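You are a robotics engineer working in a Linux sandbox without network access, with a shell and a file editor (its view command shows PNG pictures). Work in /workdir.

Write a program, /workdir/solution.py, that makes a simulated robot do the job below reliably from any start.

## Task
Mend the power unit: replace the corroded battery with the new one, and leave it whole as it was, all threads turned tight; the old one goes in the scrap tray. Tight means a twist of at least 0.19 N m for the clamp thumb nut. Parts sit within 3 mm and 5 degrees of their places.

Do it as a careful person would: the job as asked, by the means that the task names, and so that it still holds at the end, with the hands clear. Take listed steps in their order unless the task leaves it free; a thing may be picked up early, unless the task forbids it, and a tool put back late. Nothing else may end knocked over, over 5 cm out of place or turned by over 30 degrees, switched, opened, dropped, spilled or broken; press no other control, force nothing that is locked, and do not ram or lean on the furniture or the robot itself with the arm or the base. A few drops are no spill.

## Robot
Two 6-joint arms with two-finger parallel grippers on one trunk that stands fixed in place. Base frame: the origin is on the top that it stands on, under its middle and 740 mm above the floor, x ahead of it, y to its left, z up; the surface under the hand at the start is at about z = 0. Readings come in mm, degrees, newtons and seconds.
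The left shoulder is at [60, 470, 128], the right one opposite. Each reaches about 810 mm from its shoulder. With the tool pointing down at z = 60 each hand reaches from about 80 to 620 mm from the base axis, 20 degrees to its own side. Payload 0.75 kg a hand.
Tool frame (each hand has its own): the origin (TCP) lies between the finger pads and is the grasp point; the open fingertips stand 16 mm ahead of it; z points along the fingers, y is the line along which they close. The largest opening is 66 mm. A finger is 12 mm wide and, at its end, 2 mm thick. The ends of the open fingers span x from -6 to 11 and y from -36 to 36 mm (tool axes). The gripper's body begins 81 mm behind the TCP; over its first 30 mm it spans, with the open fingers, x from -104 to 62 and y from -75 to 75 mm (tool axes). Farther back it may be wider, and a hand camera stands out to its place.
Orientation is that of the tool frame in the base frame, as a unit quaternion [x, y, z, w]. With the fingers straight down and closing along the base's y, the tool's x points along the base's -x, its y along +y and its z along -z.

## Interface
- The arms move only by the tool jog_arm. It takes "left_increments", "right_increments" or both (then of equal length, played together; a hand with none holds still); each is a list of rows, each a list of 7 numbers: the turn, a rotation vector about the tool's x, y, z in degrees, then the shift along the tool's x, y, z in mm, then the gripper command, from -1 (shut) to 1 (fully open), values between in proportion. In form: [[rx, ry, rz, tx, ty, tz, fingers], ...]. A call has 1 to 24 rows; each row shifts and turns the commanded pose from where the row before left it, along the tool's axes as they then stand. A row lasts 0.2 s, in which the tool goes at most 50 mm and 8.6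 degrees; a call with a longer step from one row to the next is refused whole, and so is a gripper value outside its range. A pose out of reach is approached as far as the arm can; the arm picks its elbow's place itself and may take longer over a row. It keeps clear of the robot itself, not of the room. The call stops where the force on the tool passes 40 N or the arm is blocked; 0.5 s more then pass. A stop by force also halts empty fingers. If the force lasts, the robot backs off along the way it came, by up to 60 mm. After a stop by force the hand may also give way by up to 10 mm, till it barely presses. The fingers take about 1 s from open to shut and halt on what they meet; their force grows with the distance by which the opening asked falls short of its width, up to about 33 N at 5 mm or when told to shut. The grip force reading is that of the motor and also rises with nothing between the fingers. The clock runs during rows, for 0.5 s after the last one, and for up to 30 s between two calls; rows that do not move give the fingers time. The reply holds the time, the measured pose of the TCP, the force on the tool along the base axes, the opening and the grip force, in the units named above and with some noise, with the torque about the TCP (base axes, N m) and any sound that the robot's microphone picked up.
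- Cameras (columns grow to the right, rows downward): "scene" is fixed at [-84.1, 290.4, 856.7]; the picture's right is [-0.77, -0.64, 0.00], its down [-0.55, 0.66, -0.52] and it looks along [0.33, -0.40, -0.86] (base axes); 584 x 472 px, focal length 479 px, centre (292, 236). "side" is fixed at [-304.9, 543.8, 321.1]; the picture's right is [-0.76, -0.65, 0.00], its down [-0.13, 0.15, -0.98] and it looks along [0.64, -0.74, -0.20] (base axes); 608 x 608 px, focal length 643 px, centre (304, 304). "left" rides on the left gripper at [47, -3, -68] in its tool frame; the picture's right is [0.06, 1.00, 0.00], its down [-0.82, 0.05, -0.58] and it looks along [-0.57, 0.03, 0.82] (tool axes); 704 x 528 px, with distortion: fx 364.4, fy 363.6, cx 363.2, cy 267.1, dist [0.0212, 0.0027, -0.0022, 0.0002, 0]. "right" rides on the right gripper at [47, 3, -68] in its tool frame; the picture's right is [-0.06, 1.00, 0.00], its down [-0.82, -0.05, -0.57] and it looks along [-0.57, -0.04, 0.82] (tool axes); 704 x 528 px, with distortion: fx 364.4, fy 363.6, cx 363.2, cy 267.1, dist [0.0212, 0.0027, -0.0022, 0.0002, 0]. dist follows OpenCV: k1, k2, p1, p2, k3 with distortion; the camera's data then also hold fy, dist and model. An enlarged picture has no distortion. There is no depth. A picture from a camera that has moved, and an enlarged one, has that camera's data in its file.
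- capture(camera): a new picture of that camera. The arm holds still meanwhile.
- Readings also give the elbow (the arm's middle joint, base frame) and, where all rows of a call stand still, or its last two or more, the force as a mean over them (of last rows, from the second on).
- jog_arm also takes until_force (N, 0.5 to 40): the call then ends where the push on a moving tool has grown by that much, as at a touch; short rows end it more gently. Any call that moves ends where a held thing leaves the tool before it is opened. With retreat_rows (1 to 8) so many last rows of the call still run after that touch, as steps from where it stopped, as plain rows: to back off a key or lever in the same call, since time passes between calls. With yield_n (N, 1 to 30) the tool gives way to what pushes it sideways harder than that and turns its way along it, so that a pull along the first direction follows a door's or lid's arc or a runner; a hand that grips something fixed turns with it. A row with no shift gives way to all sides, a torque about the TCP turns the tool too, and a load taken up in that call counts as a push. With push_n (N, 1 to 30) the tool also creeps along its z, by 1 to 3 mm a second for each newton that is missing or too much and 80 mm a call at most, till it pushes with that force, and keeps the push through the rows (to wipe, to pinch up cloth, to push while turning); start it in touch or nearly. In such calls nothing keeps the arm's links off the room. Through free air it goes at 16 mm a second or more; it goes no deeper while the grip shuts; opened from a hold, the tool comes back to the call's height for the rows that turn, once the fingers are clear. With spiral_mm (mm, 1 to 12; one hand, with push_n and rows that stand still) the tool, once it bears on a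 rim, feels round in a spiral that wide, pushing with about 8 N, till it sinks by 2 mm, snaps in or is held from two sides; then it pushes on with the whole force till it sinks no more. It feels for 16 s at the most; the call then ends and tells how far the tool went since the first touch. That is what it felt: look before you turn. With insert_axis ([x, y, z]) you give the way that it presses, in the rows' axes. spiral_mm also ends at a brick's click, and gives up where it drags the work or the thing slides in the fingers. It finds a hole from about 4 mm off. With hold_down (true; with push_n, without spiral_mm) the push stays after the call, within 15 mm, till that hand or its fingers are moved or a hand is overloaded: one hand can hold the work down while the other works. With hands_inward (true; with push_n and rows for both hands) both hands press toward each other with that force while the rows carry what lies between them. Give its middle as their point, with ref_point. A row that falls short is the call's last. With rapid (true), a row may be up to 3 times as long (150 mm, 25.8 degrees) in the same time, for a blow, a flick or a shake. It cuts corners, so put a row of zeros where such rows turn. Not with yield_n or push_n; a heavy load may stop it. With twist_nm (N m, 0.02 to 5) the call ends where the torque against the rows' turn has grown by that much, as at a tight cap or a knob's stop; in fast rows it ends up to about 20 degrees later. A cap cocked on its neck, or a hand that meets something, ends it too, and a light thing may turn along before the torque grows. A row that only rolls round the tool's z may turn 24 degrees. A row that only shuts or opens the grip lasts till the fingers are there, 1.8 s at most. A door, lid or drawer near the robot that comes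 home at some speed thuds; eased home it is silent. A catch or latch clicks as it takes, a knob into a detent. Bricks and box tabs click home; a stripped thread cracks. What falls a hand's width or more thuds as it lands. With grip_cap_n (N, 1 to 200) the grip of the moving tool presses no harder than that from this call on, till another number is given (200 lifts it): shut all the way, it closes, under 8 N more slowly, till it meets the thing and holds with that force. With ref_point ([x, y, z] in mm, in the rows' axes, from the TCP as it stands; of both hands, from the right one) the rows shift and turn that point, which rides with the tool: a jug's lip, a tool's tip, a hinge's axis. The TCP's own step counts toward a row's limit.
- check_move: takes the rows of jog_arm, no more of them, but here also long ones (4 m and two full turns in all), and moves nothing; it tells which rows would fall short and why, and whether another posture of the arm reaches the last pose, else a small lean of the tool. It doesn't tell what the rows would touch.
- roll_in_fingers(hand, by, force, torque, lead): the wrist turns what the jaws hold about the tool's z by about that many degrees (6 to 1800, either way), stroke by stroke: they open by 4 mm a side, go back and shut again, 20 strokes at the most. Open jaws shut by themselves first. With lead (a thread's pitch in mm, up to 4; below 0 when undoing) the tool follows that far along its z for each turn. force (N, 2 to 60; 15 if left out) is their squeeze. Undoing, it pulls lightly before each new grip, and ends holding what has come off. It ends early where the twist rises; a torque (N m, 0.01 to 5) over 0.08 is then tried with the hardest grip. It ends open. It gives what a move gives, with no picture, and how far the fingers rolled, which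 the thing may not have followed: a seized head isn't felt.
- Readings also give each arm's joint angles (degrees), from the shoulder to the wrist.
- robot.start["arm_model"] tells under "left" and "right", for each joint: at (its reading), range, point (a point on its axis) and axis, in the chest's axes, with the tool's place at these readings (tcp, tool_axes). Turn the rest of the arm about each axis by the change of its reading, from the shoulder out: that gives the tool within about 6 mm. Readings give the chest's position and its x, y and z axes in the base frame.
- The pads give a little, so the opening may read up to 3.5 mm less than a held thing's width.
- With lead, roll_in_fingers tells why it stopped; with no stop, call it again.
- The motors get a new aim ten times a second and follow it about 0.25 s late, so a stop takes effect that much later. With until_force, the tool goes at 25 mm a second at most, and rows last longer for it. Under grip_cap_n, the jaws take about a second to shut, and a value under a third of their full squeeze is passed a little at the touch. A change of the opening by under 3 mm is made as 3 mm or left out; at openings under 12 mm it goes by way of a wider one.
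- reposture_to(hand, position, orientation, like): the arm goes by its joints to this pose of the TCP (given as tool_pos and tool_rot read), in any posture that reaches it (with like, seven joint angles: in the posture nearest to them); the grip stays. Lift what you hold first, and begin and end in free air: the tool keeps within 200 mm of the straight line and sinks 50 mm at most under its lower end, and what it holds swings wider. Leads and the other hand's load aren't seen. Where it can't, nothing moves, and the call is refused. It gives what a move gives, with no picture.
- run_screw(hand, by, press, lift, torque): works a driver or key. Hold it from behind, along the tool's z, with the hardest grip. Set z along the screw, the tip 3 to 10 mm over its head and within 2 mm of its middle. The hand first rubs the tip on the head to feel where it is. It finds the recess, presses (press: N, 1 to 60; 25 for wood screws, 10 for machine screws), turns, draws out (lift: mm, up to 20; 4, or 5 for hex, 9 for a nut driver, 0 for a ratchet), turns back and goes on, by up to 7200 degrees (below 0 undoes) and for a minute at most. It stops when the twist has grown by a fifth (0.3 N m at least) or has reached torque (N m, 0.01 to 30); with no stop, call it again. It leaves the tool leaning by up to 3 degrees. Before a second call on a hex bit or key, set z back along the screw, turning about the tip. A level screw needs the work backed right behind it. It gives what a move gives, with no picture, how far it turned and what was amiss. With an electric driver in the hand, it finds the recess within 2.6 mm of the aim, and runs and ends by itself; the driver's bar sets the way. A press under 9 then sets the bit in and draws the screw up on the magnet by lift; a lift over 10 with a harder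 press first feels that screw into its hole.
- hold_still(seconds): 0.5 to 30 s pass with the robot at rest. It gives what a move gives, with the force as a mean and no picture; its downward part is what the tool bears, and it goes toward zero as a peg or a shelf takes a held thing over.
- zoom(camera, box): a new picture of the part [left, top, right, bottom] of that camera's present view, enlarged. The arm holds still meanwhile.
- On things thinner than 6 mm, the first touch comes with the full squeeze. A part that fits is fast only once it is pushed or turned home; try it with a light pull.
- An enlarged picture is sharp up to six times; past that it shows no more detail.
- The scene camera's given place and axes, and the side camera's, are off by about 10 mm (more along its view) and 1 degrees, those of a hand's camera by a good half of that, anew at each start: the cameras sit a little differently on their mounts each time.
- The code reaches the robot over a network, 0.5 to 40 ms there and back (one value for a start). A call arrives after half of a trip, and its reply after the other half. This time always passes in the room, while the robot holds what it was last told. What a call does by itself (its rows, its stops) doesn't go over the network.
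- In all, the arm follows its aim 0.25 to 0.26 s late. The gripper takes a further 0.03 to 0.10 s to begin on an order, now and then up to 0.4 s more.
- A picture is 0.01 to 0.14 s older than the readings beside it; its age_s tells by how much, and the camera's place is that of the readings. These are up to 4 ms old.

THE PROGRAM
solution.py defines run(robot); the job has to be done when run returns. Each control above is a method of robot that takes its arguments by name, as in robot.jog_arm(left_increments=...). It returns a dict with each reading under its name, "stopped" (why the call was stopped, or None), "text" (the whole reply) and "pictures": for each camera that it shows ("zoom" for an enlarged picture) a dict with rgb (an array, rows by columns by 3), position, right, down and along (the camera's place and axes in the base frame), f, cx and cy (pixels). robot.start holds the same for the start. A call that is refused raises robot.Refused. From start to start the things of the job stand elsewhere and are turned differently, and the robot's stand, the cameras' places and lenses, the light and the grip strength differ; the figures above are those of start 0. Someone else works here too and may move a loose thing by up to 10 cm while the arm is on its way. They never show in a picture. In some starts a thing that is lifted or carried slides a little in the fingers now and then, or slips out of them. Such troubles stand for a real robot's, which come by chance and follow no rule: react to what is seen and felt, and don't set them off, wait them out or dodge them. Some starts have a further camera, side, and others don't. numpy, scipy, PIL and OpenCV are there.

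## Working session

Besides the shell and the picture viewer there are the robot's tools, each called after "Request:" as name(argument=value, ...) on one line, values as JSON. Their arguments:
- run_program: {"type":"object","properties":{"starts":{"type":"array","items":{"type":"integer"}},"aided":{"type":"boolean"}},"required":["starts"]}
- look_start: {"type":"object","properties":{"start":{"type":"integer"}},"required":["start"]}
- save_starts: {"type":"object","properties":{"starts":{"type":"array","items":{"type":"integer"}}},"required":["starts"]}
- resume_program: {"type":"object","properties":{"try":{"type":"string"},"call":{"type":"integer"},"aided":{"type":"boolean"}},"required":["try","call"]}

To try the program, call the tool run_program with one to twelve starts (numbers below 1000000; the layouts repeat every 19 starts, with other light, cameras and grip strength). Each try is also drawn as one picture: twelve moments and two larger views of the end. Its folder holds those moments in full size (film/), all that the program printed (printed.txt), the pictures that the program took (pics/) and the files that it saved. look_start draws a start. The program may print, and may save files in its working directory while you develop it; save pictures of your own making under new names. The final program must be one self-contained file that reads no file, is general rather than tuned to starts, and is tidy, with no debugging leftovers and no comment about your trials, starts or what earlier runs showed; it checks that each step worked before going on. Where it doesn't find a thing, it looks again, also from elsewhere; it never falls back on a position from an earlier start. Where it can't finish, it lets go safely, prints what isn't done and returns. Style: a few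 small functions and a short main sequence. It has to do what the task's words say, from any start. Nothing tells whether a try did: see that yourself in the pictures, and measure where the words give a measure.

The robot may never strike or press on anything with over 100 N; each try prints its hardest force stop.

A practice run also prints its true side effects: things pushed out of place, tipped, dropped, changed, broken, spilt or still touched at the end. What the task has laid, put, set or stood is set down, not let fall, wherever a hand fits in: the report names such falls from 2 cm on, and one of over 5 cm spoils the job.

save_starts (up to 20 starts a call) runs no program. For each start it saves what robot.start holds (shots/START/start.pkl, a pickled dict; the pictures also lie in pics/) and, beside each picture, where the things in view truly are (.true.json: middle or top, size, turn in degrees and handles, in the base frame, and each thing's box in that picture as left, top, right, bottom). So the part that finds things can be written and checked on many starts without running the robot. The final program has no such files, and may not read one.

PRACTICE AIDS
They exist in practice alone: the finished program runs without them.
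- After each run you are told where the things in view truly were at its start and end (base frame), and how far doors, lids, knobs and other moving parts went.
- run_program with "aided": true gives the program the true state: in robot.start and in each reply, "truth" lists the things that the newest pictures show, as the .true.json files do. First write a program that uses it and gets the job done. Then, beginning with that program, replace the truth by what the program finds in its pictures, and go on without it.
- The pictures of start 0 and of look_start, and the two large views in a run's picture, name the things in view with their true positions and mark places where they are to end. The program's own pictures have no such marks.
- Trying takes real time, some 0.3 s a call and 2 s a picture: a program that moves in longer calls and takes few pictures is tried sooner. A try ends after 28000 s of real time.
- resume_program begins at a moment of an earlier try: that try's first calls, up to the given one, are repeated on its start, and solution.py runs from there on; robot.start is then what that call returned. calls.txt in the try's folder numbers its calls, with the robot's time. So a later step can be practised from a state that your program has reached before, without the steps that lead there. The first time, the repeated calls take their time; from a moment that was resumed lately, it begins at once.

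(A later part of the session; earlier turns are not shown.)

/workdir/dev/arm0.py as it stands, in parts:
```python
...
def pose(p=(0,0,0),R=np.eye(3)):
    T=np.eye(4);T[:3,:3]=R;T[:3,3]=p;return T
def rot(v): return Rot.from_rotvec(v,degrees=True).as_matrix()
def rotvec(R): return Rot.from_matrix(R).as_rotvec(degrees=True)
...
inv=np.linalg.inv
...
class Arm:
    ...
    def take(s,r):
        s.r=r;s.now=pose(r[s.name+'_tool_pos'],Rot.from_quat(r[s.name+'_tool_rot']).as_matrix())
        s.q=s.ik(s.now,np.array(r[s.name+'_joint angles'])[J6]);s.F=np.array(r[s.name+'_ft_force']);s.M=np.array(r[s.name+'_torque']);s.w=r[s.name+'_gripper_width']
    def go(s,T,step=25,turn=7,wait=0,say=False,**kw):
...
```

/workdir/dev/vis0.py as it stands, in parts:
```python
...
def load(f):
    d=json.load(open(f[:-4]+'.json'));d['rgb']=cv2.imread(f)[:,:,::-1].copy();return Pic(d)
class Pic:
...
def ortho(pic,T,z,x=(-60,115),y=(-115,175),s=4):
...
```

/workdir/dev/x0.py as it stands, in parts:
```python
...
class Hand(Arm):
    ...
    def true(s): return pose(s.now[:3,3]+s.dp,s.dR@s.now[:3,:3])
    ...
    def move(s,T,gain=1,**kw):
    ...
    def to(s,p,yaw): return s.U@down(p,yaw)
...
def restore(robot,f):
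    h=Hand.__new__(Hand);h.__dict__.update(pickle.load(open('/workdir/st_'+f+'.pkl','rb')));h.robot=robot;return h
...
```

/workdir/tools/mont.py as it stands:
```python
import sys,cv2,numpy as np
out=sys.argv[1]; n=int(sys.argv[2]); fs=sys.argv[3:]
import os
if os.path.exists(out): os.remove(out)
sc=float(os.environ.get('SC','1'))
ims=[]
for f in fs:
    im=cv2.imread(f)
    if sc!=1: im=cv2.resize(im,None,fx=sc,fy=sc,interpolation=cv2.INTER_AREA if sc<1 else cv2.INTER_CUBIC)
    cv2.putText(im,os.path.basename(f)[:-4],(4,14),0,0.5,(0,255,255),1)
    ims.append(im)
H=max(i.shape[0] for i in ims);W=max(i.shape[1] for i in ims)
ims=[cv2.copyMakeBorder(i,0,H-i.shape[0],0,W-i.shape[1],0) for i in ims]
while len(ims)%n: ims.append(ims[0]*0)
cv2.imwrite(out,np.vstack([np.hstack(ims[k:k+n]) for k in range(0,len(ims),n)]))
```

Request:
resume_program(try="012_start0", call=266, aided=true)

```text
start 0: the program crashed; ended at 779 s after 88 calls; force stops 0; side effects: none; picture: runs/013_start0/film.png
truly, at the start (base frame, mm): new battery middle [218.0, 176.0, 28.0], turned 94.0 degrees; battery clamp bar middle [213.0, -80.0, 64.0], turned -90.0 degrees; clamp thumb nut middle [213.0, -12.0, 75.0], turned -90.0 degrees; clamp thumb nut middle [213.0, -148.0, 75.0], turned -90.0 degrees; battery connector middle [242.0, -80.0, 72.0], turned -90.0 degrees; corroded battery middle [213.0, -80.0, 35.0], turned -90.0 degrees; scrap tray top [251.0, -340.0, 4.0], turned -90.0 degrees; lock power unit middle [241.0, -50.0, 39.0], turned -90.0 degrees; leaflet middle [501.0, -3.0, 133.0], turned -98.0 degrees; scrap tray middle [251.0, -340.0, 15.0], turned -90.0 degrees
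truly, at the end (base frame, mm): new battery middle [218.0, 176.0, 28.0], turned 94.0 degrees; battery clamp bar middle [128.0, -76.0, 5.0], turned -90.0 degrees; clamp thumb nut middle [193.0, -220.0, 6.0], turned -50.0 degrees; clamp thumb nut middle [128.0, -209.0, 6.0], turned -142.0 degrees; battery connector middle [272.0, -218.0, 13.0], turned -180.0 degrees; corroded battery middle [252.0, -355.0, 32.0], turned -89.0 degrees; scrap tray top [251.0, -341.0, 4.0], turned -90.0 degrees; lock power unit middle [241.0, -50.0, 39.0], turned -90.0 degrees; scrap tray middle [251.0, -341.0, 15.0], turned -90.0 degrees; leaflet middle [501.0, -3.0, 133.0], turned -98.0 degrees; terminal block middle [586.0, 530.0, 8.0], turned -83.0 degrees
[217.5, -166.7, 132.2] [-0.676, 0.735, 0.017, -0.05] [60.4, 2.7, 0.0, 105.6, 3.8, 76.7, -25.9]
fast same mean [-0.13 -0.51 -0.08  0.    0.06 -0.4   0.72 -0.3   3.43] sd [0.18 0.07 0.04 0.13 0.08 0.21 0.77 0.38 0.43]
fast vary mean [-0.01 -0.54 -0.36  0.11  0.33 -0.39 -0.04  0.61  5.04] sd [0.09 0.22 0.16 0.12 0.18 0.13 0.63 0.92 1.04]
mid same mean [-0.16 -0.58 -0.13  0.19  0.13 -0.43  0.3  -0.05  4.14] sd [0.12 0.15 0.09 0.13 0.15 0.17 0.32 0.49 0.6 ]
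mid vary mean [-0.17 -0.55 -0.06  0.29  0.05 -0.36  0.04  0.02  3.62] sd [0.07 0.04 0.15 0.07 0.14 0.12 0.61 0.27 0.64]
slow same mean [-0.19 -0.92  0.36  0.55 -0.02 -0.69 -1.56 -1.28  3.88] sd [0.09 0.28 0.17 0.16 0.04 0.14 1.17 0.65 0.91]
slow vary mean [-0.16 -1.75  0.77  1.12  0.15 -1.39 -4.82 -2.66  6.95] sd [0.03 0.19 0.15 0.17 0.11 0.3  0.81 0.45 0.8 ]
big same mean [-0.18 -2.03  0.77  1.48  0.3  -1.71 -6.06 -2.65  8.73] sd [0.04 0.1  0.18 0.09 0.1  0.07 0.24 0.64 0.53]
Traceback (most recent call last):
  File "solution.py", line 14, in run
    line(q+back,1);line(q,n,wait);e=a.q-q;p=a.now[:3,3]-a.fk(q)[0][:3,3];E.append(np.r_[e,p])
    ~~~~^^^^^^^^^^
  File "solution.py", line 8, in line
    T=a.fk(q)[0];d=np.linalg.norm(T[:3,3]-a.cmd[:3,3]);a.go(T,step=d/n+1e-6,wait=wait)
                                                       ~~~~^^^^^^^^^^^^^^^^^^^^^^^^^^^
  File "/workdir/dev/arm0.py", line 36, in go
    r=s.robot.jog_arm(**{s.name+'_increments':[[float(v) for v in row] for row in rows[k:k+24]]},**kw)
Refused: row 1 steps farther than a row can; nothing moved
```

```bash
cd /workdir; cat > solution.py <<'E'
import sys,pickle; sys.path.insert(0,'/workdir/dev')
from x0 import *
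def run(robot):
    a=restore(robot,'e0');a.n=0;a.take(robot.start)
    a.move(a.to([0,-68,130],90))
    def jog(rows): a.take(robot.jog_arm(right_increments=[[float(v) for v in r]+[1] for r in rows]))
    def home():
        jog([[2,2,2,8,8,-8],[-2,-2,-2,0,0,0]]);jog([[0,0,0,0,0,0]])
    for i,v in [(3,.049),(3,.149),(3,.004),(2,.049),(2,.149),(2,.0149),(1,.049),(5,.149)]:
        e=np.eye(6)[i];big=6 if i>2 else 3
        jog([e*big]);T=a.now.copy()
        for k in range(4): jog([e*v]*24)
        D=inv(T)@a.now;print(i,v,'asked',round(v*96,2),'got',D[:3,3],rotvec(D[:3,:3]))
        for k in range(3): jog([-e*(big+96*v)/3])
    for n in (1,4,20):
        out=[]
        for k in range(5):
            T0=a.cmd.copy();a.go(T0@pose([10,15,-20],rot([2,-3,2])),step=40);a.go(T0,step=27/n,turn=90);out.append(np.r_[a.now[:3,3]-T0[:3,3],rotvec(a.now[:3,:3]@T0[:3,:3].T)])
        print(n);print(np.array(out))
E
```

```text
(no output)
```

Request:
resume_program(try="012_start0", call=266, aided=true)

```text
start 0: the program ran to its end; ended at 896 s after 95 calls; force stops 0; side effects: none; picture: runs/014_start0/film.png
truly, at the start (base frame, mm): new battery middle [218.0, 176.0, 28.0], turned 94.0 degrees; battery clamp bar middle [213.0, -80.0, 64.0], turned -90.0 degrees; clamp thumb nut middle [213.0, -12.0, 75.0], turned -90.0 degrees; clamp thumb nut middle [213.0, -148.0, 75.0], turned -90.0 degrees; battery connector middle [242.0, -80.0, 72.0], turned -90.0 degrees; corroded battery middle [213.0, -80.0, 35.0], turned -90.0 degrees; scrap tray top [251.0, -340.0, 4.0], turned -90.0 degrees; lock power unit middle [241.0, -50.0, 39.0], turned -90.0 degrees; leaflet middle [501.0, -3.0, 133.0], turned -98.0 degrees; scrap tray middle [251.0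, -340.0, 15.0], turned -90.0 degrees
truly, at the end (base frame, mm): new battery middle [218.0, 176.0, 28.0], turned 94.0 degrees; battery clamp bar middle [128.0, -76.0, 5.0], turned -90.0 degrees; clamp thumb nut middle [193.0, -220.0, 6.0], turned -50.0 degrees; clamp thumb nut middle [128.0, -209.0, 6.0], turned -142.0 degrees; battery connector middle [272.0, -218.0, 13.0], turned -180.0 degrees; corroded battery middle [252.0, -355.0, 32.0], turned -89.0 degrees; scrap tray top [251.0, -341.0, 4.0], turned -90.0 degrees; lock power unit middle [241.0, -50.0, 39.0], turned -90.0 degrees; scrap tray middle [251.0, -341.0, 15.0], turned -90.0 degrees; leaflet middle [501.0, -3.0, 133.0], turned -98.0 degrees; terminal block middle [586.0, 530.0, 8.0], turned -83.0 degrees
3 0.049 asked 4.7 got [ 0.69  0.3  -1.55] [ 0.15 -0.34  0.15]
3 0.149 asked 14.3 got [10.41 -0.29  5.18] [-0.61  0.99  0.12]
3 0.004 asked 0.38 got [ 2.27 -0.03  1.67] [-0.08  0.24  0.09]
2 0.049 asked 4.7 got [-0.3   0.82  0.36] [-0.04  0.29  4.74]
2 0.149 asked 14.3 got [-0.14 -0.17  0.98] [ 0.12  0.19 14.16]
2 0.0149 asked 1.43 got [0.08 0.08 1.21] [-0.1  -0.1   0.64]
1 0.049 asked 4.7 got [0.29 0.24 0.44] [0.09 4.96 0.07]
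5 0.149 asked 14.3 got [ 0.48 -0.04  5.15] [ 0.3  -0.66  0.05]
1
[[ 0.34  8.42  4.94  0.12 -0.34  0.54]
 [-0.46  8.82  4.04  0.03 -0.41  0.46]
 [ 0.44  7.62  4.94  0.12 -0.5   0.54]
 [-0.36  6.42  5.34  0.13 -0.34  0.7 ]
 [ 1.14  7.42  5.34  0.13 -0.5   0.86]]
4
[[ 0.94  9.22  5.14  0.04 -0.42  0.54]
 [ 0.34  7.42  4.44  0.14 -0.18  0.7 ]
 [ 1.14  8.72  4.34  0.12 -0.5   0.7 ]
 [ 0.64  7.22  4.04  0.12 -0.34  0.37]
 [ 0.54  8.62  3.64  0.04 -0.42  0.54]]
20
[[ 1.94  8.42  4.84  0.05 -0.09  0.54]
 [-0.16  8.62  5.84  0.06 -0.09  0.7 ]
 [-0.96  9.12  5.84 -0.03 -0.17  0.54]
 [-0.36  8.22  6.44 -0.02 -0.17  0.86]
 [-1.06 10.42  6.64  0.13 -0.34  0.7 ]]
```

```bash
cd /workdir; python3 - <<'E'
import pickle,json,glob,numpy as np
np.set_printoptions(precision=0,suppress=True,linewidth=200)
for k in range(19):
    s=pickle.load(open(f'shots/{k}/start.pkl','rb'));T={}
    for f in glob.glob(f'shots/{k}/pics/*.true.json'):
        d=json.load(open(f))
        for t in (d if isinstance(d,list) else d.get('things',d.get('truth'))):
            if 'centre' in t: T[t['name']]=t
    if k==0: print(T['new battery'],s.keys(),s['arm_model']['right'])
    g=lambda n:(np.array(T[n]['centre'][:2]),T[n]['yaw']) if n in T else None
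    print(k,'U',np.array(T['lock power unit']['centre'][:2])-[28,30] if 'lock power unit' in T else None,'new',g('new battery'),'leaf',g('leaflet'),'cam',np.array(s['pictures']['scene']['position']),round(s['pictures']['scene']['f']),'side' in s['pictures'],s['chest position'],np.array(s['left_tool_pos']),np.array(s['right_tool_pos']))
E
SC=0.43 python3 tools/mont.py /tmp/a.png 5 $(for k in $(seq 0 18); do ls shots/$k/pics/*scene.png; done)
```

```text
{'name': 'new battery', 'centre': [218.0, 176.0, 28.0], 'size': [97.0, 43.0, 55.0], 'yaw': 94.0, 'tilt': 0, 'foot_top_z': [0.0, 55.0], 'box': [472, -7, 651, 29]} dict_keys(['stopped', 'text', 'time', 'left_tool_pos', 'left_tool_rot', 'left_ft_force', 'left_torque', 'left_gripper_width', 'left_grasp_force', 'left_joint angles', 'left_elbow', 'right_tool_pos', 'right_tool_rot', 'right_ft_force', 'right_torque', 'right_gripper_width', 'right_grasp_force', 'right_joint angles', 'right_elbow', 'chest position', 'chest axes', 'pictures', 'arm_model']) {'at': [36.72, -6.58, 0.0, 74.92, 0.11, 112.05, 36.62], 'range': [[-175.0, 175.0], [-104.0, 70.0], [0.0, 0.0], [2.0, 178.0], [-175.0, 175.0], [-105.0, 126.0], [-175.0, 175.0]], 'point': [[60.0, -470.0, -48.0], [60.0, -470.0, 0.0], [60.0, -470.0, 0.0], [79.9, -455.2, 304.9], [228.8, -344.1, 378.7], [303.3, -288.5, 415.6], [302.7, -288.8, 310.9]], 'axis': [[0.0, 0.0, 1.0], [-0.5979, 0.8016, 0.0], [0.0, 0.0, 0.0], [-0.5979, 0.8016, 0.0], [0.745, 0.5557, 0.3691], [-0.5985, 0.8011, 0.0019], [-0.0066, -0.0026, -1.0]], 'slides': [False, False, False, False, False, False, False], 'tcp': [302.1, -289.0, 215.9], 'tool_axes': [[-1.0, -0.0016, 0.0058], [-0.0017, 1.0, -0.0026], [-0.0058, -0.0026, -1.0]]}
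0 U [213. -80.] new (array([218., 176.]), 94.0) leaf (array([501.,  -3.]), -98.0) cam [-84. 290. 857.] 479 True [-0.0, 0.1, 128.1] [288.  38. 267.] [ 302. -289.  344.]
1 U [263. -80.] new (array([435.,  88.]), 110.0) leaf (array([643.,  -8.]), -89.0) cam [ -20.  478. 1161.] 648 True [-0.0, -0.1, 128.0] [350.  60. 225.] [ 325. -264.  251.]
2 U [213. -80.] new (array([262., 190.]), 36.0) leaf (array([567.,  17.]), -85.0) cam [ -27. -604.  768.] 538 True [-0.0, 0.2, 128.2] [290.  10. 226.] [ 424. -403.  261.]
3 U [ 263. -130.] new (array([385., 121.]), -28.0) leaf (array([ 586., -113.]), -100.0) cam [ -76.  526. 1071.] 648 True [-0.0, -0.1, 128.1] [290.   0. 225.] [ 316. -275.  334.]
4 U [263. -30.] new (array([397., 210.]), -33.0) leaf (array([ 597., -112.]), -94.0) cam [-366. -849.  782.] 648 True [0.2, 0.1, 127.9] [325. 141. 227.] [ 327. -136.  252.]
5 U [213. -80.] new (array([202., 155.]), -169.0) leaf (array([593.,  23.]), -84.0) cam [-144.  831.  789.] 648 True [-0.1, 0.1, 128.0] [353.  38. 226.] [ 319. -270.  273.]
6 U [ 263. -130.] new (array([333., 220.]), -152.0) leaf (array([ 584., -224.]), -76.0) cam [-309.  373.  587.] 518 True [-0.0, 0.0, 128.2] [290.  11. 225.] [ 376. -316.  275.]
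7 U [ 213. -180.] new (array([249.,  99.]), 137.0) leaf (array([ 524., -150.]), -94.0) cam [-80. 542. 933.] 648 True [0.1, -0.0, 128.0] [397. 471. 298.] [ 256. -399.  302.]
8 U [263. -30.] new (array([317., 179.]), 3.0) leaf (array([ 529., -107.]), -76.0) cam [-94. 235. 806.] 610 True [0.0, -0.2, 128.1] [284.  62. 266.] [ 301. -188.  266.]
9 U [ 263. -130.] new (array([351., 178.]), 91.0) leaf (array([603., -56.]), -107.0) cam [-376. -434.  692.] 635 True [-0.0, -0.1, 128.0] [397. 470. 265.] [ 301. -291.  269.]
10 U [ 263. -180.] new (array([341., 100.]), 102.0) leaf (array([ 543., -189.]), -91.0) cam [-197.  433.  917.] 648 True [0.1, 0.1, 128.1] [395. 471. 204.] [ 299. -388.  327.]
11 U None new (array([166., 110.]), -77.0) leaf (array([ 497., -245.]), -99.0) cam [-302.  625.  744.] 585 True [-0.0, 0.1, 127.9] [396. 471. 204.] [ 326. -456.  325.]
12 U [163. -30.] new (array([122., 203.]), -137.0) leaf (array([473.,  38.]), -77.0) cam [-247.  362.  736.] 579 True [0.1, 0.1, 128.0] [341.  98. 226.] [ 296. -195.  261.]
13 U [263. -80.] new (array([314., 183.]), 135.0) leaf (array([640.,  18.]), -97.0) cam [-137.  718.  953.] 648 True [-0.0, 0.0, 128.0] [352.  45. 226.] [ 376. -262.  227.]
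14 U [ 263. -130.] new (array([394., 125.]), -9.0) leaf (array([ 591., -236.]), -75.0) cam [-261.  181.  700.] 648 True [0.1, 0.2, 128.0] [353.  34. 225.] [ 279. -312.  345.]
15 U [ 263. -130.] new (array([398., 220.]), 93.0) leaf (array([ 574., -145.]), -105.0) cam [ 565. -948.  979.] 648 True [-0.1, 0.0, 128.0] [290.  15. 227.] [ 302. -290.  332.]
16 U [213.  20.] new (array([389., 221.]), -83.0) leaf (array([522., -68.]), -84.0) cam [ -94.  645. 1103.] 648 True [-0.0, -0.3, 127.9] [327. 138. 274.] [ 335. -115.  251.]
17 U [263. -30.] new (array([419., 191.]), 157.0) leaf (array([576., -97.]), -90.0) cam [-174.  542. 1107.] 648 True [0.0, 0.1, 128.1] [342.  92. 226.] [ 320. -152.  227.]
18 U [213. -80.] new (array([204., 162.]), -125.0) leaf (array([491.,  61.]), -84.0) cam [ -78. -510.  848.] 570 True [-0.1, 0.1, 127.9] [291.   8. 225.] [ 410. -346.  228.]
```

View /tmp/a.png

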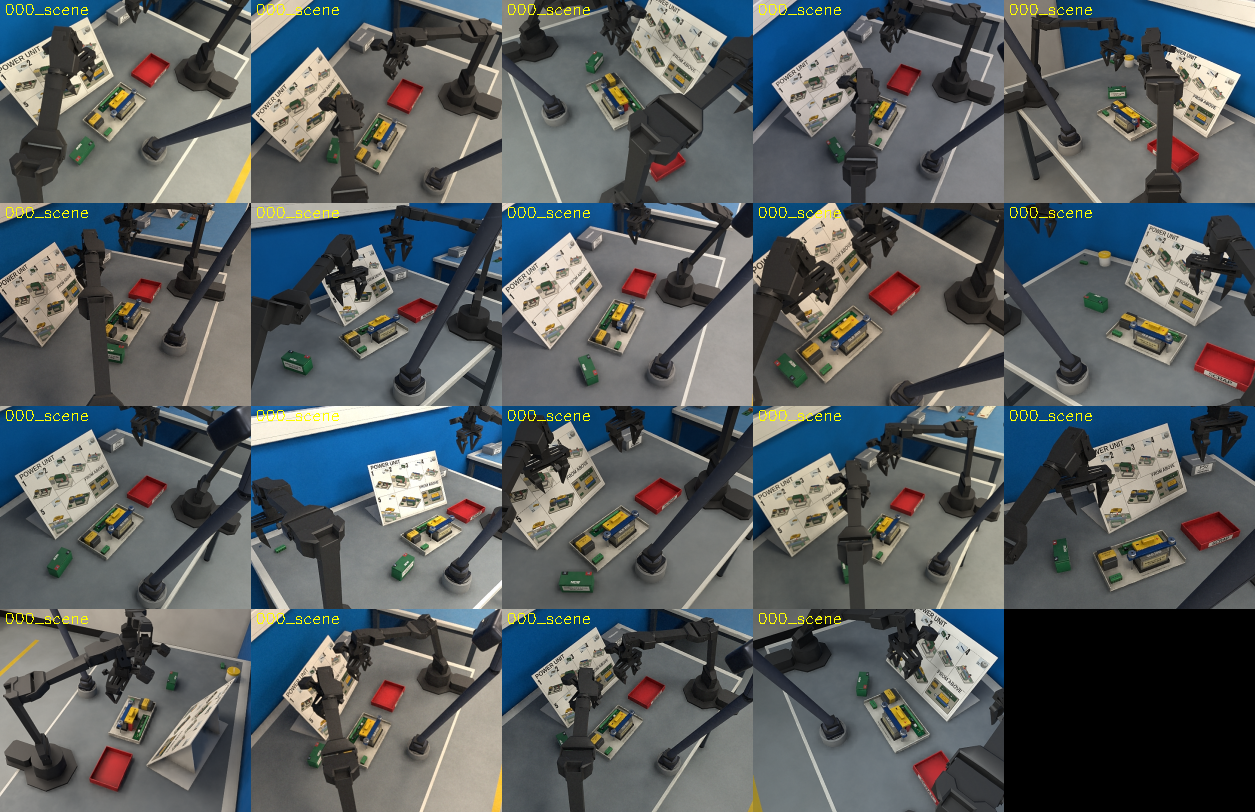

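```bash
cd /workdir/dev; cat > o.py <<'E'
import pickle
from vis0 import *
par,V=pickle.load(open('par3.pkl','rb'))
def get(n):
    v=[v for v in V if n in v['f']][0];d=pickle.load(open(v['f'],'rb'));f,c,dist=d['K']
    return Pic(dict(rgb=d['rgb'],position=[0,0,0],right=[1,0,0],down=[0,1,0],along=[0,0,1],f=f[0],fy=f[1],cx=c[0]+.5,cy=c[1]+.5,dist=dist)),v['T']
for i,(n,z,x,y,s) in enumerate([('012_start0/look07',59,(-30,55),(-55,55),6),('006_start0/look01',69,(-30,55),(-55,55),6),('012_start0/look14',52,(-40,45),(200,310),6),('011_start0/look02',87,(-17,17),(-90,-46),15)]):
    p,T=get(n);cv2.imwrite(f'/tmp/v{i}.png',ortho(p,T,z,x,y,s))
E
python3 o.py; SC=1 python3 ../tools/mont.py /tmp/a.png 2 /tmp/v0.png /tmp/v1.png /tmp/v2.png /tmp/v3.png
```

```text
(no output)
```

View /tmp/a.png

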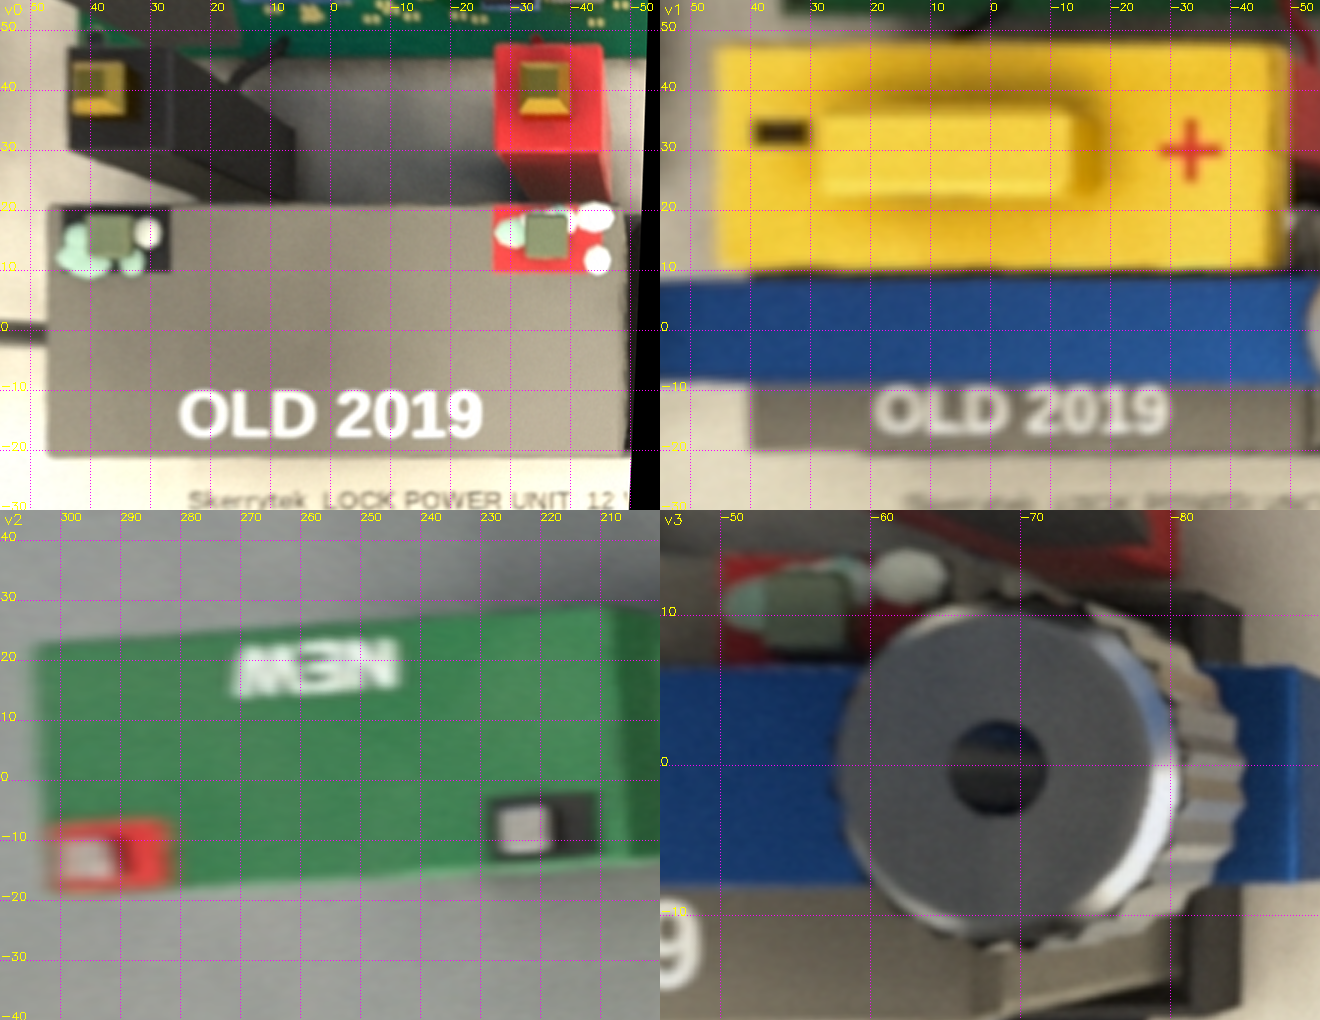

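```bash
mkdir -p /workdir/src; cd /workdir/src; cat > a_base.py <<'E'
"""Replace the battery of the power unit. Lengths are in mm, angles in degrees.

Each hand camera matches solid models of the things to the edges in its picture. A few such
views of the unit calibrate the arms; a fresh view precedes every grasp and every fitting.
"""
import itertools

import cv2
import numpy as np
from numpy.linalg import inv, norm
from scipy.optimize import least_squares
from scipy.spatial import ConvexHull
from scipy.spatial.transform import Rotation


class Trouble(Exception):
    """A step did not work out."""


# ---------------------------------------------------------------- geometry

def pose(shift=(0, 0, 0), turn=(0, 0, 0)):
    T = np.eye(4)
    T[:3, :3] = cv2.Rodrigues(np.radians(np.array(turn, float)))[0]
    T[:3, 3] = shift
    return T


def pose_of(origin, axes):
    return pose(origin, Rotation.from_matrix(np.transpose(axes)).as_rotvec(degrees=True))


def down(point, yaw):
    """The tool at a point, fingers down."""
    return pose(point, (0, 0, yaw)) @ pose(turn=(0, 180, 0))


def raised(T, height):
    return pose((0, 0, height)) @ T


def gap(A, B):
    """The shift and the turn that take pose A to pose B."""
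    turn = Rotation.from_matrix(B[:3, :3] @ A[:3, :3].T).as_rotvec(degrees=True)
    return np.r_[B[:3, 3] - A[:3, 3], turn]


def apply(T, points):
    return np.asarray(points, float) @ T[:3, :3].T + T[:3, 3]


def grid(*axes):
    return np.stack(np.meshgrid(*axes, indexing="ij"), -1).reshape(-1, len(axes)).astype(float)


class Solid:
    """A coloured convex body. One that is not 'matched' only hides others."""

    def __init__(self, corners, colour, matched=True):
        self.corners, self.colour, self.matched = np.array(corners, float), colour, matched
        hull = ConvexHull(self.corners)
        faces = hull.equations
        self.planes = faces[np.unique(faces.round(5), axis=0, return_index=True)[1]]
        edges = np.array([(i, j, *np.delete(hull.simplices[i], k))
                          for i, near in enumerate(hull.neighbors) for k, j in enumerate(near)
                          if j > i and faces[i, :3] @ faces[j, :3] < 0.99999])
        self.edge_faces, self.edges = faces[edges[:, :2]], self.corners[edges[:, 2:]]

    def heights(self, points):
        return points @ self.planes[:, :3].T + self.planes[:, 3]

    def hit(self, eye, rays):
        slope = rays @ self.planes[:, :3].T
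        reach = -self.heights(eye) / np.where(abs(slope) < 1e-9, 1e-9, slope)
        enter = np.where(slope <= -1e-9, reach, 0).max(1)
        leave = np.where(slope > -1e-9, reach, np.inf).min(1)
        return np.where(enter < leave, enter, np.inf)


def box(x, y, z, colour, bevel=0, matched=True):
    corners = grid(x, y, z)
    if bevel:
        inward = np.sign(corners.mean(0) - corners) * bevel
        corners = np.vstack([corners + inward * axes for axes in 1 - np.eye(3)])
    return Solid(corners, colour, matched)


def drum(y, radius, z, colour):
    angles = np.arange(12) * np.pi / 6
    corners = [(radius * np.cos(a), y + radius * np.sin(a), h) for a in angles for h in z]
    return Solid(corners, colour, matched=False)


def walls(x, y, z, thick, colour):
    return [box((x[0], x[0] + thick), y, z, colour), box((x[1] - thick, x[1]), y, z, colour),
            box(x, (y[0], y[0] + thick), z, colour), box(x, (y[1] - thick, y[1]), z, colour)]


def cast(bodies, eye, rays):
    """How far each ray goes till it meets one of the bodies, and the colour there."""
    depth, colour = np.full(len(rays), np.inf), np.tile(np.array(TABLE, float), (len(rays), 1))
    for solids, T in bodies:
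        own_eye, own_rays = apply(inv(T), eye), rays @ T[:3, :3]
        for solid in solids:
            reach = solid.hit(own_eye, own_rays)
            colour[reach < depth] = solid.colour
            depth = np.minimum(reach, depth)
    return depth, colour


# ---------------------------------------------------------------- the things

TABLE, CREAM, BLACK, DARK = (120, 122, 120), (205, 195, 170), (40, 38, 36), (58, 56, 54)
GREY, STEEL, RED, BLUE = (112, 104, 90), (150, 150, 150), (160, 35, 30), (30, 80, 160)
YELLOW, GREEN, BOARD, LIME = (220, 165, 30), (38, 100, 55), (18, 72, 42), (60, 140, 70)
STUDS = (-68, 68)

UNIT = [box((-47, 103), (-100, 160), (0, 6.3), CREAM),
        *walls((-47, 103), (-100, 160), (0, 22.7), 2.8, CREAM)[1:],
        *walls((-26.15, 26.15), (-53.15, 53.15), (6.3, 18.1), 3.8, BLACK),
        box((63.9, 98.3), (-84.7, 75.1), (6.3, 9.7), BOARD),
        box((91, 98.5), (-67, 62), (9.7, 20), LIME, matched=False),
        box((-26, -7.6), (112.2, 148), (6.3, 20), LIME),
        box((27.2, 88.5), (104.7, 149.9), (6.3, 39.4), DARK),
        box((43, 72.9), (100.3, 154), (6.3, 45.2), YELLOW, bevel=4.8),
        box((30.3, 47.7), (27.1, 44.7), (6.3, 58.4), BLACK),
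        box((30.3, 47.7), (-44.7, -27.1), (6.3, 58.4), RED),
        *[box((35, 43), (y - 4, y + 4), (58.4, 64.8), YELLOW, matched=False) for y in (-36, 36)],
        *[drum(y, 3, (6.3, 77), STEEL) for y in STUDS]]
TRAY = [box((-60, 60), (-85, 85), (0, 4), RED), *walls((-60, 60), (-85, 85), (0, 30), 3, RED)]
CONNECTOR = [box((-18.6, 18.6), (-45.8, 45.8), (0, 10), YELLOW),
             box((-7, 7), (-20, 20), (10, 26), YELLOW),
             box((-1, 4), (-36, -30), (10, 10.1), RED, matched=False),
             box((3, 6), (31, 39), (10, 10.1), BLACK, matched=False)]
BAR = [box((-8.85, 8.85), (-81.85, 81.85), (0, 10), BLUE)]
NUT = [drum(0, 12, (0, 12), STEEL)]


def battery(colour):
    return [box((-21.35, 21.35), (-48.35, 48.35), (0, 52), colour),
            box((10, 21), (-45, -27), (52, 52.2), RED), box((10, 21), (27, 45), (52, 52.2), BLACK),
            *[box((12, 19), (y - 3.5, y + 3.5), (52, 55), STEEL, matched=False) for y in (-36, 36)]]


def gripper(opening):
    """The fingers, their carriers and the camera, in the tool frame."""
    solids = [box((30, 70), (-25, 25), (-100, -58), BLACK, matched=False)]
    for side in (1, -1):
        def section(x, y, z):
            return grid(x, side * (opening / 2 + np.array(y)), [z])
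        tip, knuckle = section((-2, 8), (0, 1.6), 16), section((-14.6, 18), (3, 16.8), -24)
        root = [*section((-15, 20), (2, 30), -24), *section((-25, 36), (3, 45), -55)]
        solids += [Solid([*tip, *knuckle], BLACK), Solid(root, BLACK, matched=False)]
    return solids


class Thing:
    """Its frame stands on the middle of its foot, with y along its length."""

    def __init__(self, name, solids, grip=0, width=0, seat=(0, 0, 0), entry=0):
        self.name, self.solids = name, solids
        self.grip = grip            # height of the TCP when it is held
        self.width = width          # across the fingers
        self.seat = pose(seat)      # its place in the unit
        self.entry = entry          # height over the seat at which it first meets the unit
        self.carrier, self.place = None, None

    @property
    def pose(self):
        return self.carrier.pose @ self.place if self.carrier else self.place

    def put(self, T, carrier=None):
        """Note where it is, and whether the unit or an arm carries it."""
        self.carrier, self.place = carrier, inv(carrier.pose) @ T if carrier else T

    def marks(self, count, margin=12):
        """Points on its top and on the table around it, with their colours."""
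        corners = np.vstack([solid.corners for solid in self.solids])
        low, high = corners.min(0) - margin, corners.max(0) + margin
        step = np.sqrt(np.prod((high - low)[:2]) / count)
        axes = [np.linspace(a, b, round((b - a) / step) + 1) for a, b in zip(low[:2], high[:2])]
        points = grid(*axes, [100])
        depth, colour = cast([(self.solids, pose())], points, np.tile((0, 0, -1), (len(points), 1)))
        points[:, 2] -= np.minimum(depth, 100)
        return points, colour


# ---------------------------------------------------------------- seeing

def camera_pose(data):
    return pose_of(data["position"], [data["right"], data["down"], data["along"]])


class Picture:
    """A camera's picture; 'fingers' are the bodies that always stand in its way."""

    def __init__(self, data, place=None, fingers=()):
        self.image = cv2.GaussianBlur(data["rgb"].astype(np.float32), (0, 0), 0.7)
        self.place, self.fingers = camera_pose(data) if place is None else place, list(fingers)
        self.focal = np.array([data["f"], data.get("fy", data["f"])])
        self.centre = np.array([data["cx"], data["cy"]]) - 0.5
        self.dist = np.array(data.get("dist", np.zeros(5)), float)

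    def pixels(self, T, points):
        seen = apply(inv(self.place) @ T, points)
        xy = seen[..., :2] / np.maximum(seen[..., 2:], 1e-3)
        r2 = np.minimum((xy * xy).sum(-1, keepdims=True), 4)
        k1, k2, p1, p2, _ = self.dist
        scale = 1 + k1 * r2 + k2 * r2 * r2 + 2 * (xy @ (p2, p1))[..., None]
        return (xy * scale + r2 * (p2, p1)) * self.focal + self.centre

    def trace(self, bodies, pixels):
        flat = ((pixels - self.centre) / self.focal).reshape(-1, 1, 2)
        xy = cv2.undistortPoints(flat, np.eye(3), self.dist)[:, 0]
        rays = np.c_[xy, np.ones(len(xy))] @ self.place[:3, :3].T
        return cast([*bodies, *self.fingers], self.place[:3, 3], rays)

    def shows(self, pixels):
        return ((pixels > 4) & (pixels < np.array(self.image.shape[1::-1]) - 5)).all(-1)

    def clear(self):
        """An image that is 1 where no finger is in the way and 0 elsewhere."""
        rows, columns = self.image.shape[:2]
        pixels = grid(np.arange(2, rows, 4), np.arange(2, columns, 4))[:, ::-1]
        free = np.isinf(self.trace([], pixels)[0]).reshape(len(range(2, rows, 4)), -1)
        return cv2.resize(cv2.erode(free.astype(np.float32), None), (columns, rows))


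def sample(image, pixels):
    return cv2.remap(image, pixels.astype(np.float32), None, cv2.INTER_LINEAR)


def shades(rgb):
    """Hue and, with less weight, brightness; other light only adds a constant to them."""
    mix = np.array([[1, -1, 0], [0.5, 0.5, -1], [0.2, 0.2, 0.2]], np.float32)
    return np.log(rgb + 12).astype(np.float32) @ mix.T


def best_match(picture, thing, poses, shifts, count):
    """Of these poses, each shifted in these ways, the one whose colours fit best, and how well."""
    points, colours = thing.marks(count)
    image = cv2.GaussianBlur(np.dstack([shades(picture.image), picture.clear()]), (0, 0), 1.5)
    best = -1, poses[0]
    for T in poses:
        found = sample(image, picture.pixels(pose(), apply(T, points) + shifts[:, None]))
        weight = (found[..., 3:] > 0.95).astype(np.float32)
        a, b = (weight * (s - (s * weight).sum(1, keepdims=True) / (weight.sum(1, keepdims=True) + 1))
                for s in (found[..., :3], shades(colours)))
        score = 2 * (a * b).sum((1, 2)) / ((a * a + b * b).sum((1, 2)) + 1e-3)
        score *= np.minimum(1, weight.mean((1, 2)) / 0.7)
        if score.max() > best[0]:
            best = score.max(), pose(shifts[score.argmax()]) @ T
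    return best


def spot(picture, thing, middle, span):
    """The thing's rough pose on the table, within a span around a point, and how well it fits."""
    turns = [pose((*middle, 0), (0, 0, yaw)) for yaw in range(0, 360, 15)]
    score, T = best_match(picture, thing, turns, grid(*[np.arange(-s, s, 10) for s in span], [0]), 120)
    turns = [T @ pose(turn=(0, 0, yaw + flip)) for yaw in range(-12, 13, 3) for flip in (0, 180)]
    return best_match(picture, thing, turns, grid(range(-9, 10, 3), range(-9, 10, 3), [0]), 600)


def outline(picture, solids, T, others, spacing):
    """Points on the visible outlines: in the model, in the picture, the normals, the colour steps."""
    eye, rows = apply(inv(T), picture.place[:3, 3]), []
    for solid in (solid for solid in solids if solid.matched):
        facing = solid.edge_faces @ (*eye, 1) > 0
        for a, b in solid.edges[facing[:, 0] != facing[:, 1]]:
            count = round(norm(b - a) * picture.focal[0] / norm((a + b) / 2 - eye) / spacing) or 1
            rows += [(a + (b - a) * (k + 0.5) / count, b - a, solid.corners.mean(0), solid.colour)
                     for k in range(count)]
    points, along, inside, colour = np.transpose(rows, (1, 0, 2))
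    pixels = picture.pixels(T, points)
    normal = (picture.pixels(T, points + 0.001 * along) - pixels)[:, ::-1] * (1, -1)
    inward = picture.pixels(T, points + 0.01 * (inside - points)) - pixels
    normal *= (-np.sign((inward * normal).sum(1)) / (norm(normal, axis=1) + 1e-12))[:, None]
    depth = apply(inv(picture.place) @ T, points)[:, 2]
    (behind, beside), (before, own) = (picture.trace([(solids, T), *others], pixels + s * normal)
                                       for s in (1.5, -1.5))
    step = colour - beside
    keep = (picture.shows(pixels) & (own == colour).all(1) & (behind > depth - 3)
            & (abs(before - depth) < 25) & (norm(step, axis=1) > 25))
    if keep.sum() < 25:
        raise Trouble("too little of the thing is in view")
    return points[keep], pixels[keep], normal[keep], step[keep]


def nudged(T, change, pivot):
    return T @ pose((0, 0, pivot)) @ pose(change[:3], change[3:]) @ pose((0, 0, -pivot))


def pixel_rates(picture, T, points, pivot):
    """How the points move in the picture with each of the six ways to change the pose."""
    now = picture.pixels(T, points)
    return np.array([picture.pixels(nudged(T, e / 100, pivot), points) - now for e in np.eye(6)]) * 100


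def search_edges(picture, solids, T, others, doubt, pivot):
    """Try many poses about T, from coarse to fine, for the one whose outline lies on edges."""
    points, pixels, normal, step = outline(picture, solids, T, others, 7)
    rates = pixel_rates(picture, T, points, pivot) * doubt[:, None, None]
    ways, effect, _ = np.linalg.svd((rates * normal).sum(-1) / np.sqrt(len(points)), False)
    size = norm(step, axis=1, keepdims=True)
    step = (step / size / (size + 30)).astype(np.float32)
    rng = np.random.default_rng(0)
    tries, blur = rng.normal(0, 1.3, (3000, 6)), max(effect[0] / 3, 2)
    while True:
        image, at = cv2.GaussianBlur(picture.image, (0, 0), 0.6 * blur), np.tensordot(tries, rates, 1)
        inner, outer = (np.clip(pixels + at + s * normal, 0, np.array(image.shape[1::-1]) - 1)
                        for s in (-blur, blur))
        rise = np.einsum("tpc,pc->tp", sample(image, inner) - sample(image, outer), step)
        tries = tries[np.argsort(0.003 * (tries ** 2).sum(1) - np.tanh(2 * rise).mean(1))[:40]]
        if blur <= 1.5:
            return nudged(T, tries[0] * doubt, pivot)
        spread = rng.normal(size=(1500, 6)) * np.minimum(0.5 * blur / (effect + 1e-6), 0.5)
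        tries, blur = np.vstack([tries, rng.choice(tries, 1500) + spread @ ways.T]), 0.72 * blur


def nearest_edges(picture, pixels, normal, step, reach):
    """How far along each normal the expected colour step lies, and whether there is one."""
    offsets = np.arange(-reach - 2, reach + 3)
    profile = sample(picture.image, pixels[:, None] + offsets[:, None] * normal[:, None])
    rise = np.einsum("poc,pc->po", profile[:, :-2] - profile[:, 2:], step / norm(step, axis=1)[:, None])
    before, here, after, offsets = rise[:, :-2], rise[:, 1:-1], rise[:, 2:], offsets[2:-2]
    merit = (here >= before) * (here >= after) * (here > 5) * np.sqrt(abs(here))
    best = np.arange(len(pixels)), (merit * np.exp(-0.5 * (offsets / reach) ** 2)).argmax(1)
    fraction = 0.5 * (before - after) / np.minimum(before - 2 * here + after, -1e-6)
    return offsets[best[1]] + np.clip(fraction[best], -0.5, 0.5), merit[best] > 0


def fit_edges(picture, solids, guess, others, doubt, pivot):
    """The pose that lays the outline on the picture's edges, and the share of it that fits."""
    doubt = np.array(doubt, float)
    T = search_edges(picture, solids, guess, others, doubt, pivot)
    for reach in (5, 4, 3, 2):
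        points, pixels, normal, step = outline(picture, solids, T, others, 5)
        miss, found = nearest_edges(picture, pixels, normal, step, reach)
        rates = (pixel_rates(picture, T, points, pivot) * normal).sum(-1)
        moved = gap(pose(), pose((0, 0, -pivot)) @ inv(guess) @ T @ pose((0, 0, pivot)))
        change = np.zeros(6)
        for scale in reach / np.array([2, 3, 4, 5, 5]):
            weight = 0.1 * found / (scale + (miss - change @ rates) ** 2 / scale) ** 2
            change = np.linalg.solve(rates * weight @ rates.T + np.diag(doubt ** -2),
                                     rates @ (weight * miss) - moved / doubt ** 2)
        T = nudged(T, change, pivot)
    return T, np.mean(found & (abs(miss - change @ rates) < 1))


def fit_rings(picture, guess, span, scale=4):
    """A nut's pose from the circles of its hole and its rim, and how clearly they show."""
    def plane(half):
        steps = np.arange(-half * scale, half * scale + 1) / scale
        return grid(steps, steps, [12]).reshape(len(steps), len(steps), 3)

    points, ring = plane(span + 13), plane(13) @ (1, 1j, 0)
    pixels = picture.pixels(guess, points)
    image = cv2.GaussianBlur(np.log(sample(picture.image, pixels).mean(-1) + 20), (0, 0), 1)
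    slope = (np.gradient(image, axis=0) + 1j * np.gradient(image, axis=1)) * scale
    slope *= sample(picture.clear(), pixels) > 0.95
    lines = slope ** 2 / (abs(slope) ** 2 + 0.05 ** 2)
    score = 1
    for field, order, radius, width in ((lines, 2, 3.3, 0.4), (lines, 2, 11, 0.7)):
        band = np.exp(-0.5 * ((abs(ring) - radius) / width) ** 2)
        kernel = band / band.sum() * np.exp(1j * order * np.angle(ring))
        match = sum(cv2.matchTemplate(part(field).astype(np.float32), part(kernel).astype(np.float32),
                                      cv2.TM_CCORR) for part in (np.real, np.imag))
        score = score * np.sqrt(np.maximum(match, 0))
    best = np.array(np.unravel_index(score.argmax(), score.shape)) / scale - span
    return guess @ pose((*best, 0)), score.max()
E
cat > t_spot.py <<'E'
from a_base import *
import pickle,json,glob,time,sys
np.set_printoptions(precision=1,suppress=True,linewidth=200)
things={'lock power unit':Thing('u',UNIT+[box((-9,9),(-82,82),(59,69),BLUE),box((10,47),(-46,46),(59,69),YELLOW),box((-21,21),(-48,48),(7,59),GREY)]),'scrap tray':Thing('t',TRAY),'new battery':Thing('b',battery(GREEN))}
def job(k):
    s=pickle.load(open(f'../shots/{k}/start.pkl','rb'));T={};out=''
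    for f in glob.glob(f'../shots/{k}/pics/*.true.json'):
        d=json.load(open(f))
        for t in (d if isinstance(d,list) else d.get('things',d.get('truth'))):
            if 'centre' in t: T[t['name']]=t
    for cam in ('scene',):
      p=Picture(s['pictures'][cam]);out+=f'{k:2d} {cam} '
      for n,t in things.items():
        t0=time.time();sc,X=spot(p,t,(280,0),(240,560))
        if n not in T: out+=f' {sc:.2f} ? {X[:2,3]}';continue
        c=np.array(T[n]['centre'][:2])-([28,30] if 'unit' in n else 0)
        out+=f' | {sc:.2f} {X[:2,3]-c} {(gap(pose(),X)[5]-T[n]["yaw"]-90+180)%360-180:.0f}'.ljust(30)
    return out+f' {time.time()-t0:.1f}s'
from multiprocessing import Pool
cv2.setNumThreads(1)
for o in Pool(4).imap(job,range(19)): print(o)
E
nproc; OMP_NUM_THREADS=1 python3 t_spot.py
```

```text
2
 0 scene  | 0.63 [ 7. 13.] 3            | 0.59 [19. 17.] -177         | 0.51 [-11.  21.] -19        7.1s
 1 scene  | 0.70 [-23.  -4.] 0          | 0.65 [-21.  -3.] 0          | 0.49 [-22.   2.] 1          6.9s
 2 scene  | 0.61 [7. 0.] 0              | 0.26 [ 3. -6.] -168         | 0.61 [-29. -34.] 30         6.7s
 3 scene  | 0.55 [-36.   7.] 3          | 0.66 [-28.  -9.] 0          | 0.47 [-45.   9.] -5         7.1s
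 4 scene  | 0.48 [27. -3.] -3           | 0.55 [ 36. -33.] 99         | 0.60 [36.  7.] 3            7.0s
 5 scene  | 0.55 [ 40. -63.] 3          | 0.56 [ 53. -74.] -174       | 0.47 [ 108. -652.] -152     6.9s
 6 scene  | 0.49 [-39.  10.] -3         | 0.60 [ -5. -30.] 0          | 0.54 [-93. -10.] -37        7.0s
 7 scene  | 0.63 [ 17. -10.] 0          | 0.62 [26. -3.] 3            | 0.46 [15. -9.] -2           7.0s
 8 scene  | 0.62 [10.  6.] 0            | 0.64 [ 19. -13.] 0          | 0.49 [-14.   1.] -171       7.1s
 9 scene  | 0.47 [-13.  -7.] 0          | 0.74 [19.  3.] -180         | 0.79 [-61. -48.] 17         7.0s
10 scene  | 0.56 [ 27. -24.] 0          | 0.59 [ 43. -27.] -174       | 0.48 [  3. -24.] 36         7.3s
11 scene  0.50 ? [ 183. -173.] | 0.61 [-18. -23.] -180       | 0.58 [-33.  44.] 26         7.2s
12 scene  | 0.56 [-6.  7.] 0            | 0.62 [ 9. -9.] 0            | 0.51 [-9.  7.] 5            7.3s
13 scene  | 0.48 [0. 7.] 3              | 0.62 [ 9. 17.] 3            | 0.45 [  -7. -590.] -108     7.2s
14 scene  | 0.49 [-16. -17.] 0          | 0.59 [  2. -47.] 0          | 0.61 [-51. -15.] -168       7.5s
15 scene  | 0.65 [-10.  10.] 0          | 0.56 [-14.  29.] 0          | 0.56 [  5. -67.] 75         7.4s
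16 scene  | 0.58 [ 24. -34.] 3          | 0.63 [ 32. -26.] 3          | 0.52 [21.  5.] 26           5.2s
17 scene  | 0.62 [ 20. -10.] 3          | 0.61 [ 32. -29.] -180       | 0.42 [ -92. -564.] -151     4.9s
18 scene  | 0.65 [  0. -17.] 0          | 0.47 [19. 19.] -87          | 0.52 [-34. -55.] -163       4.8s
```

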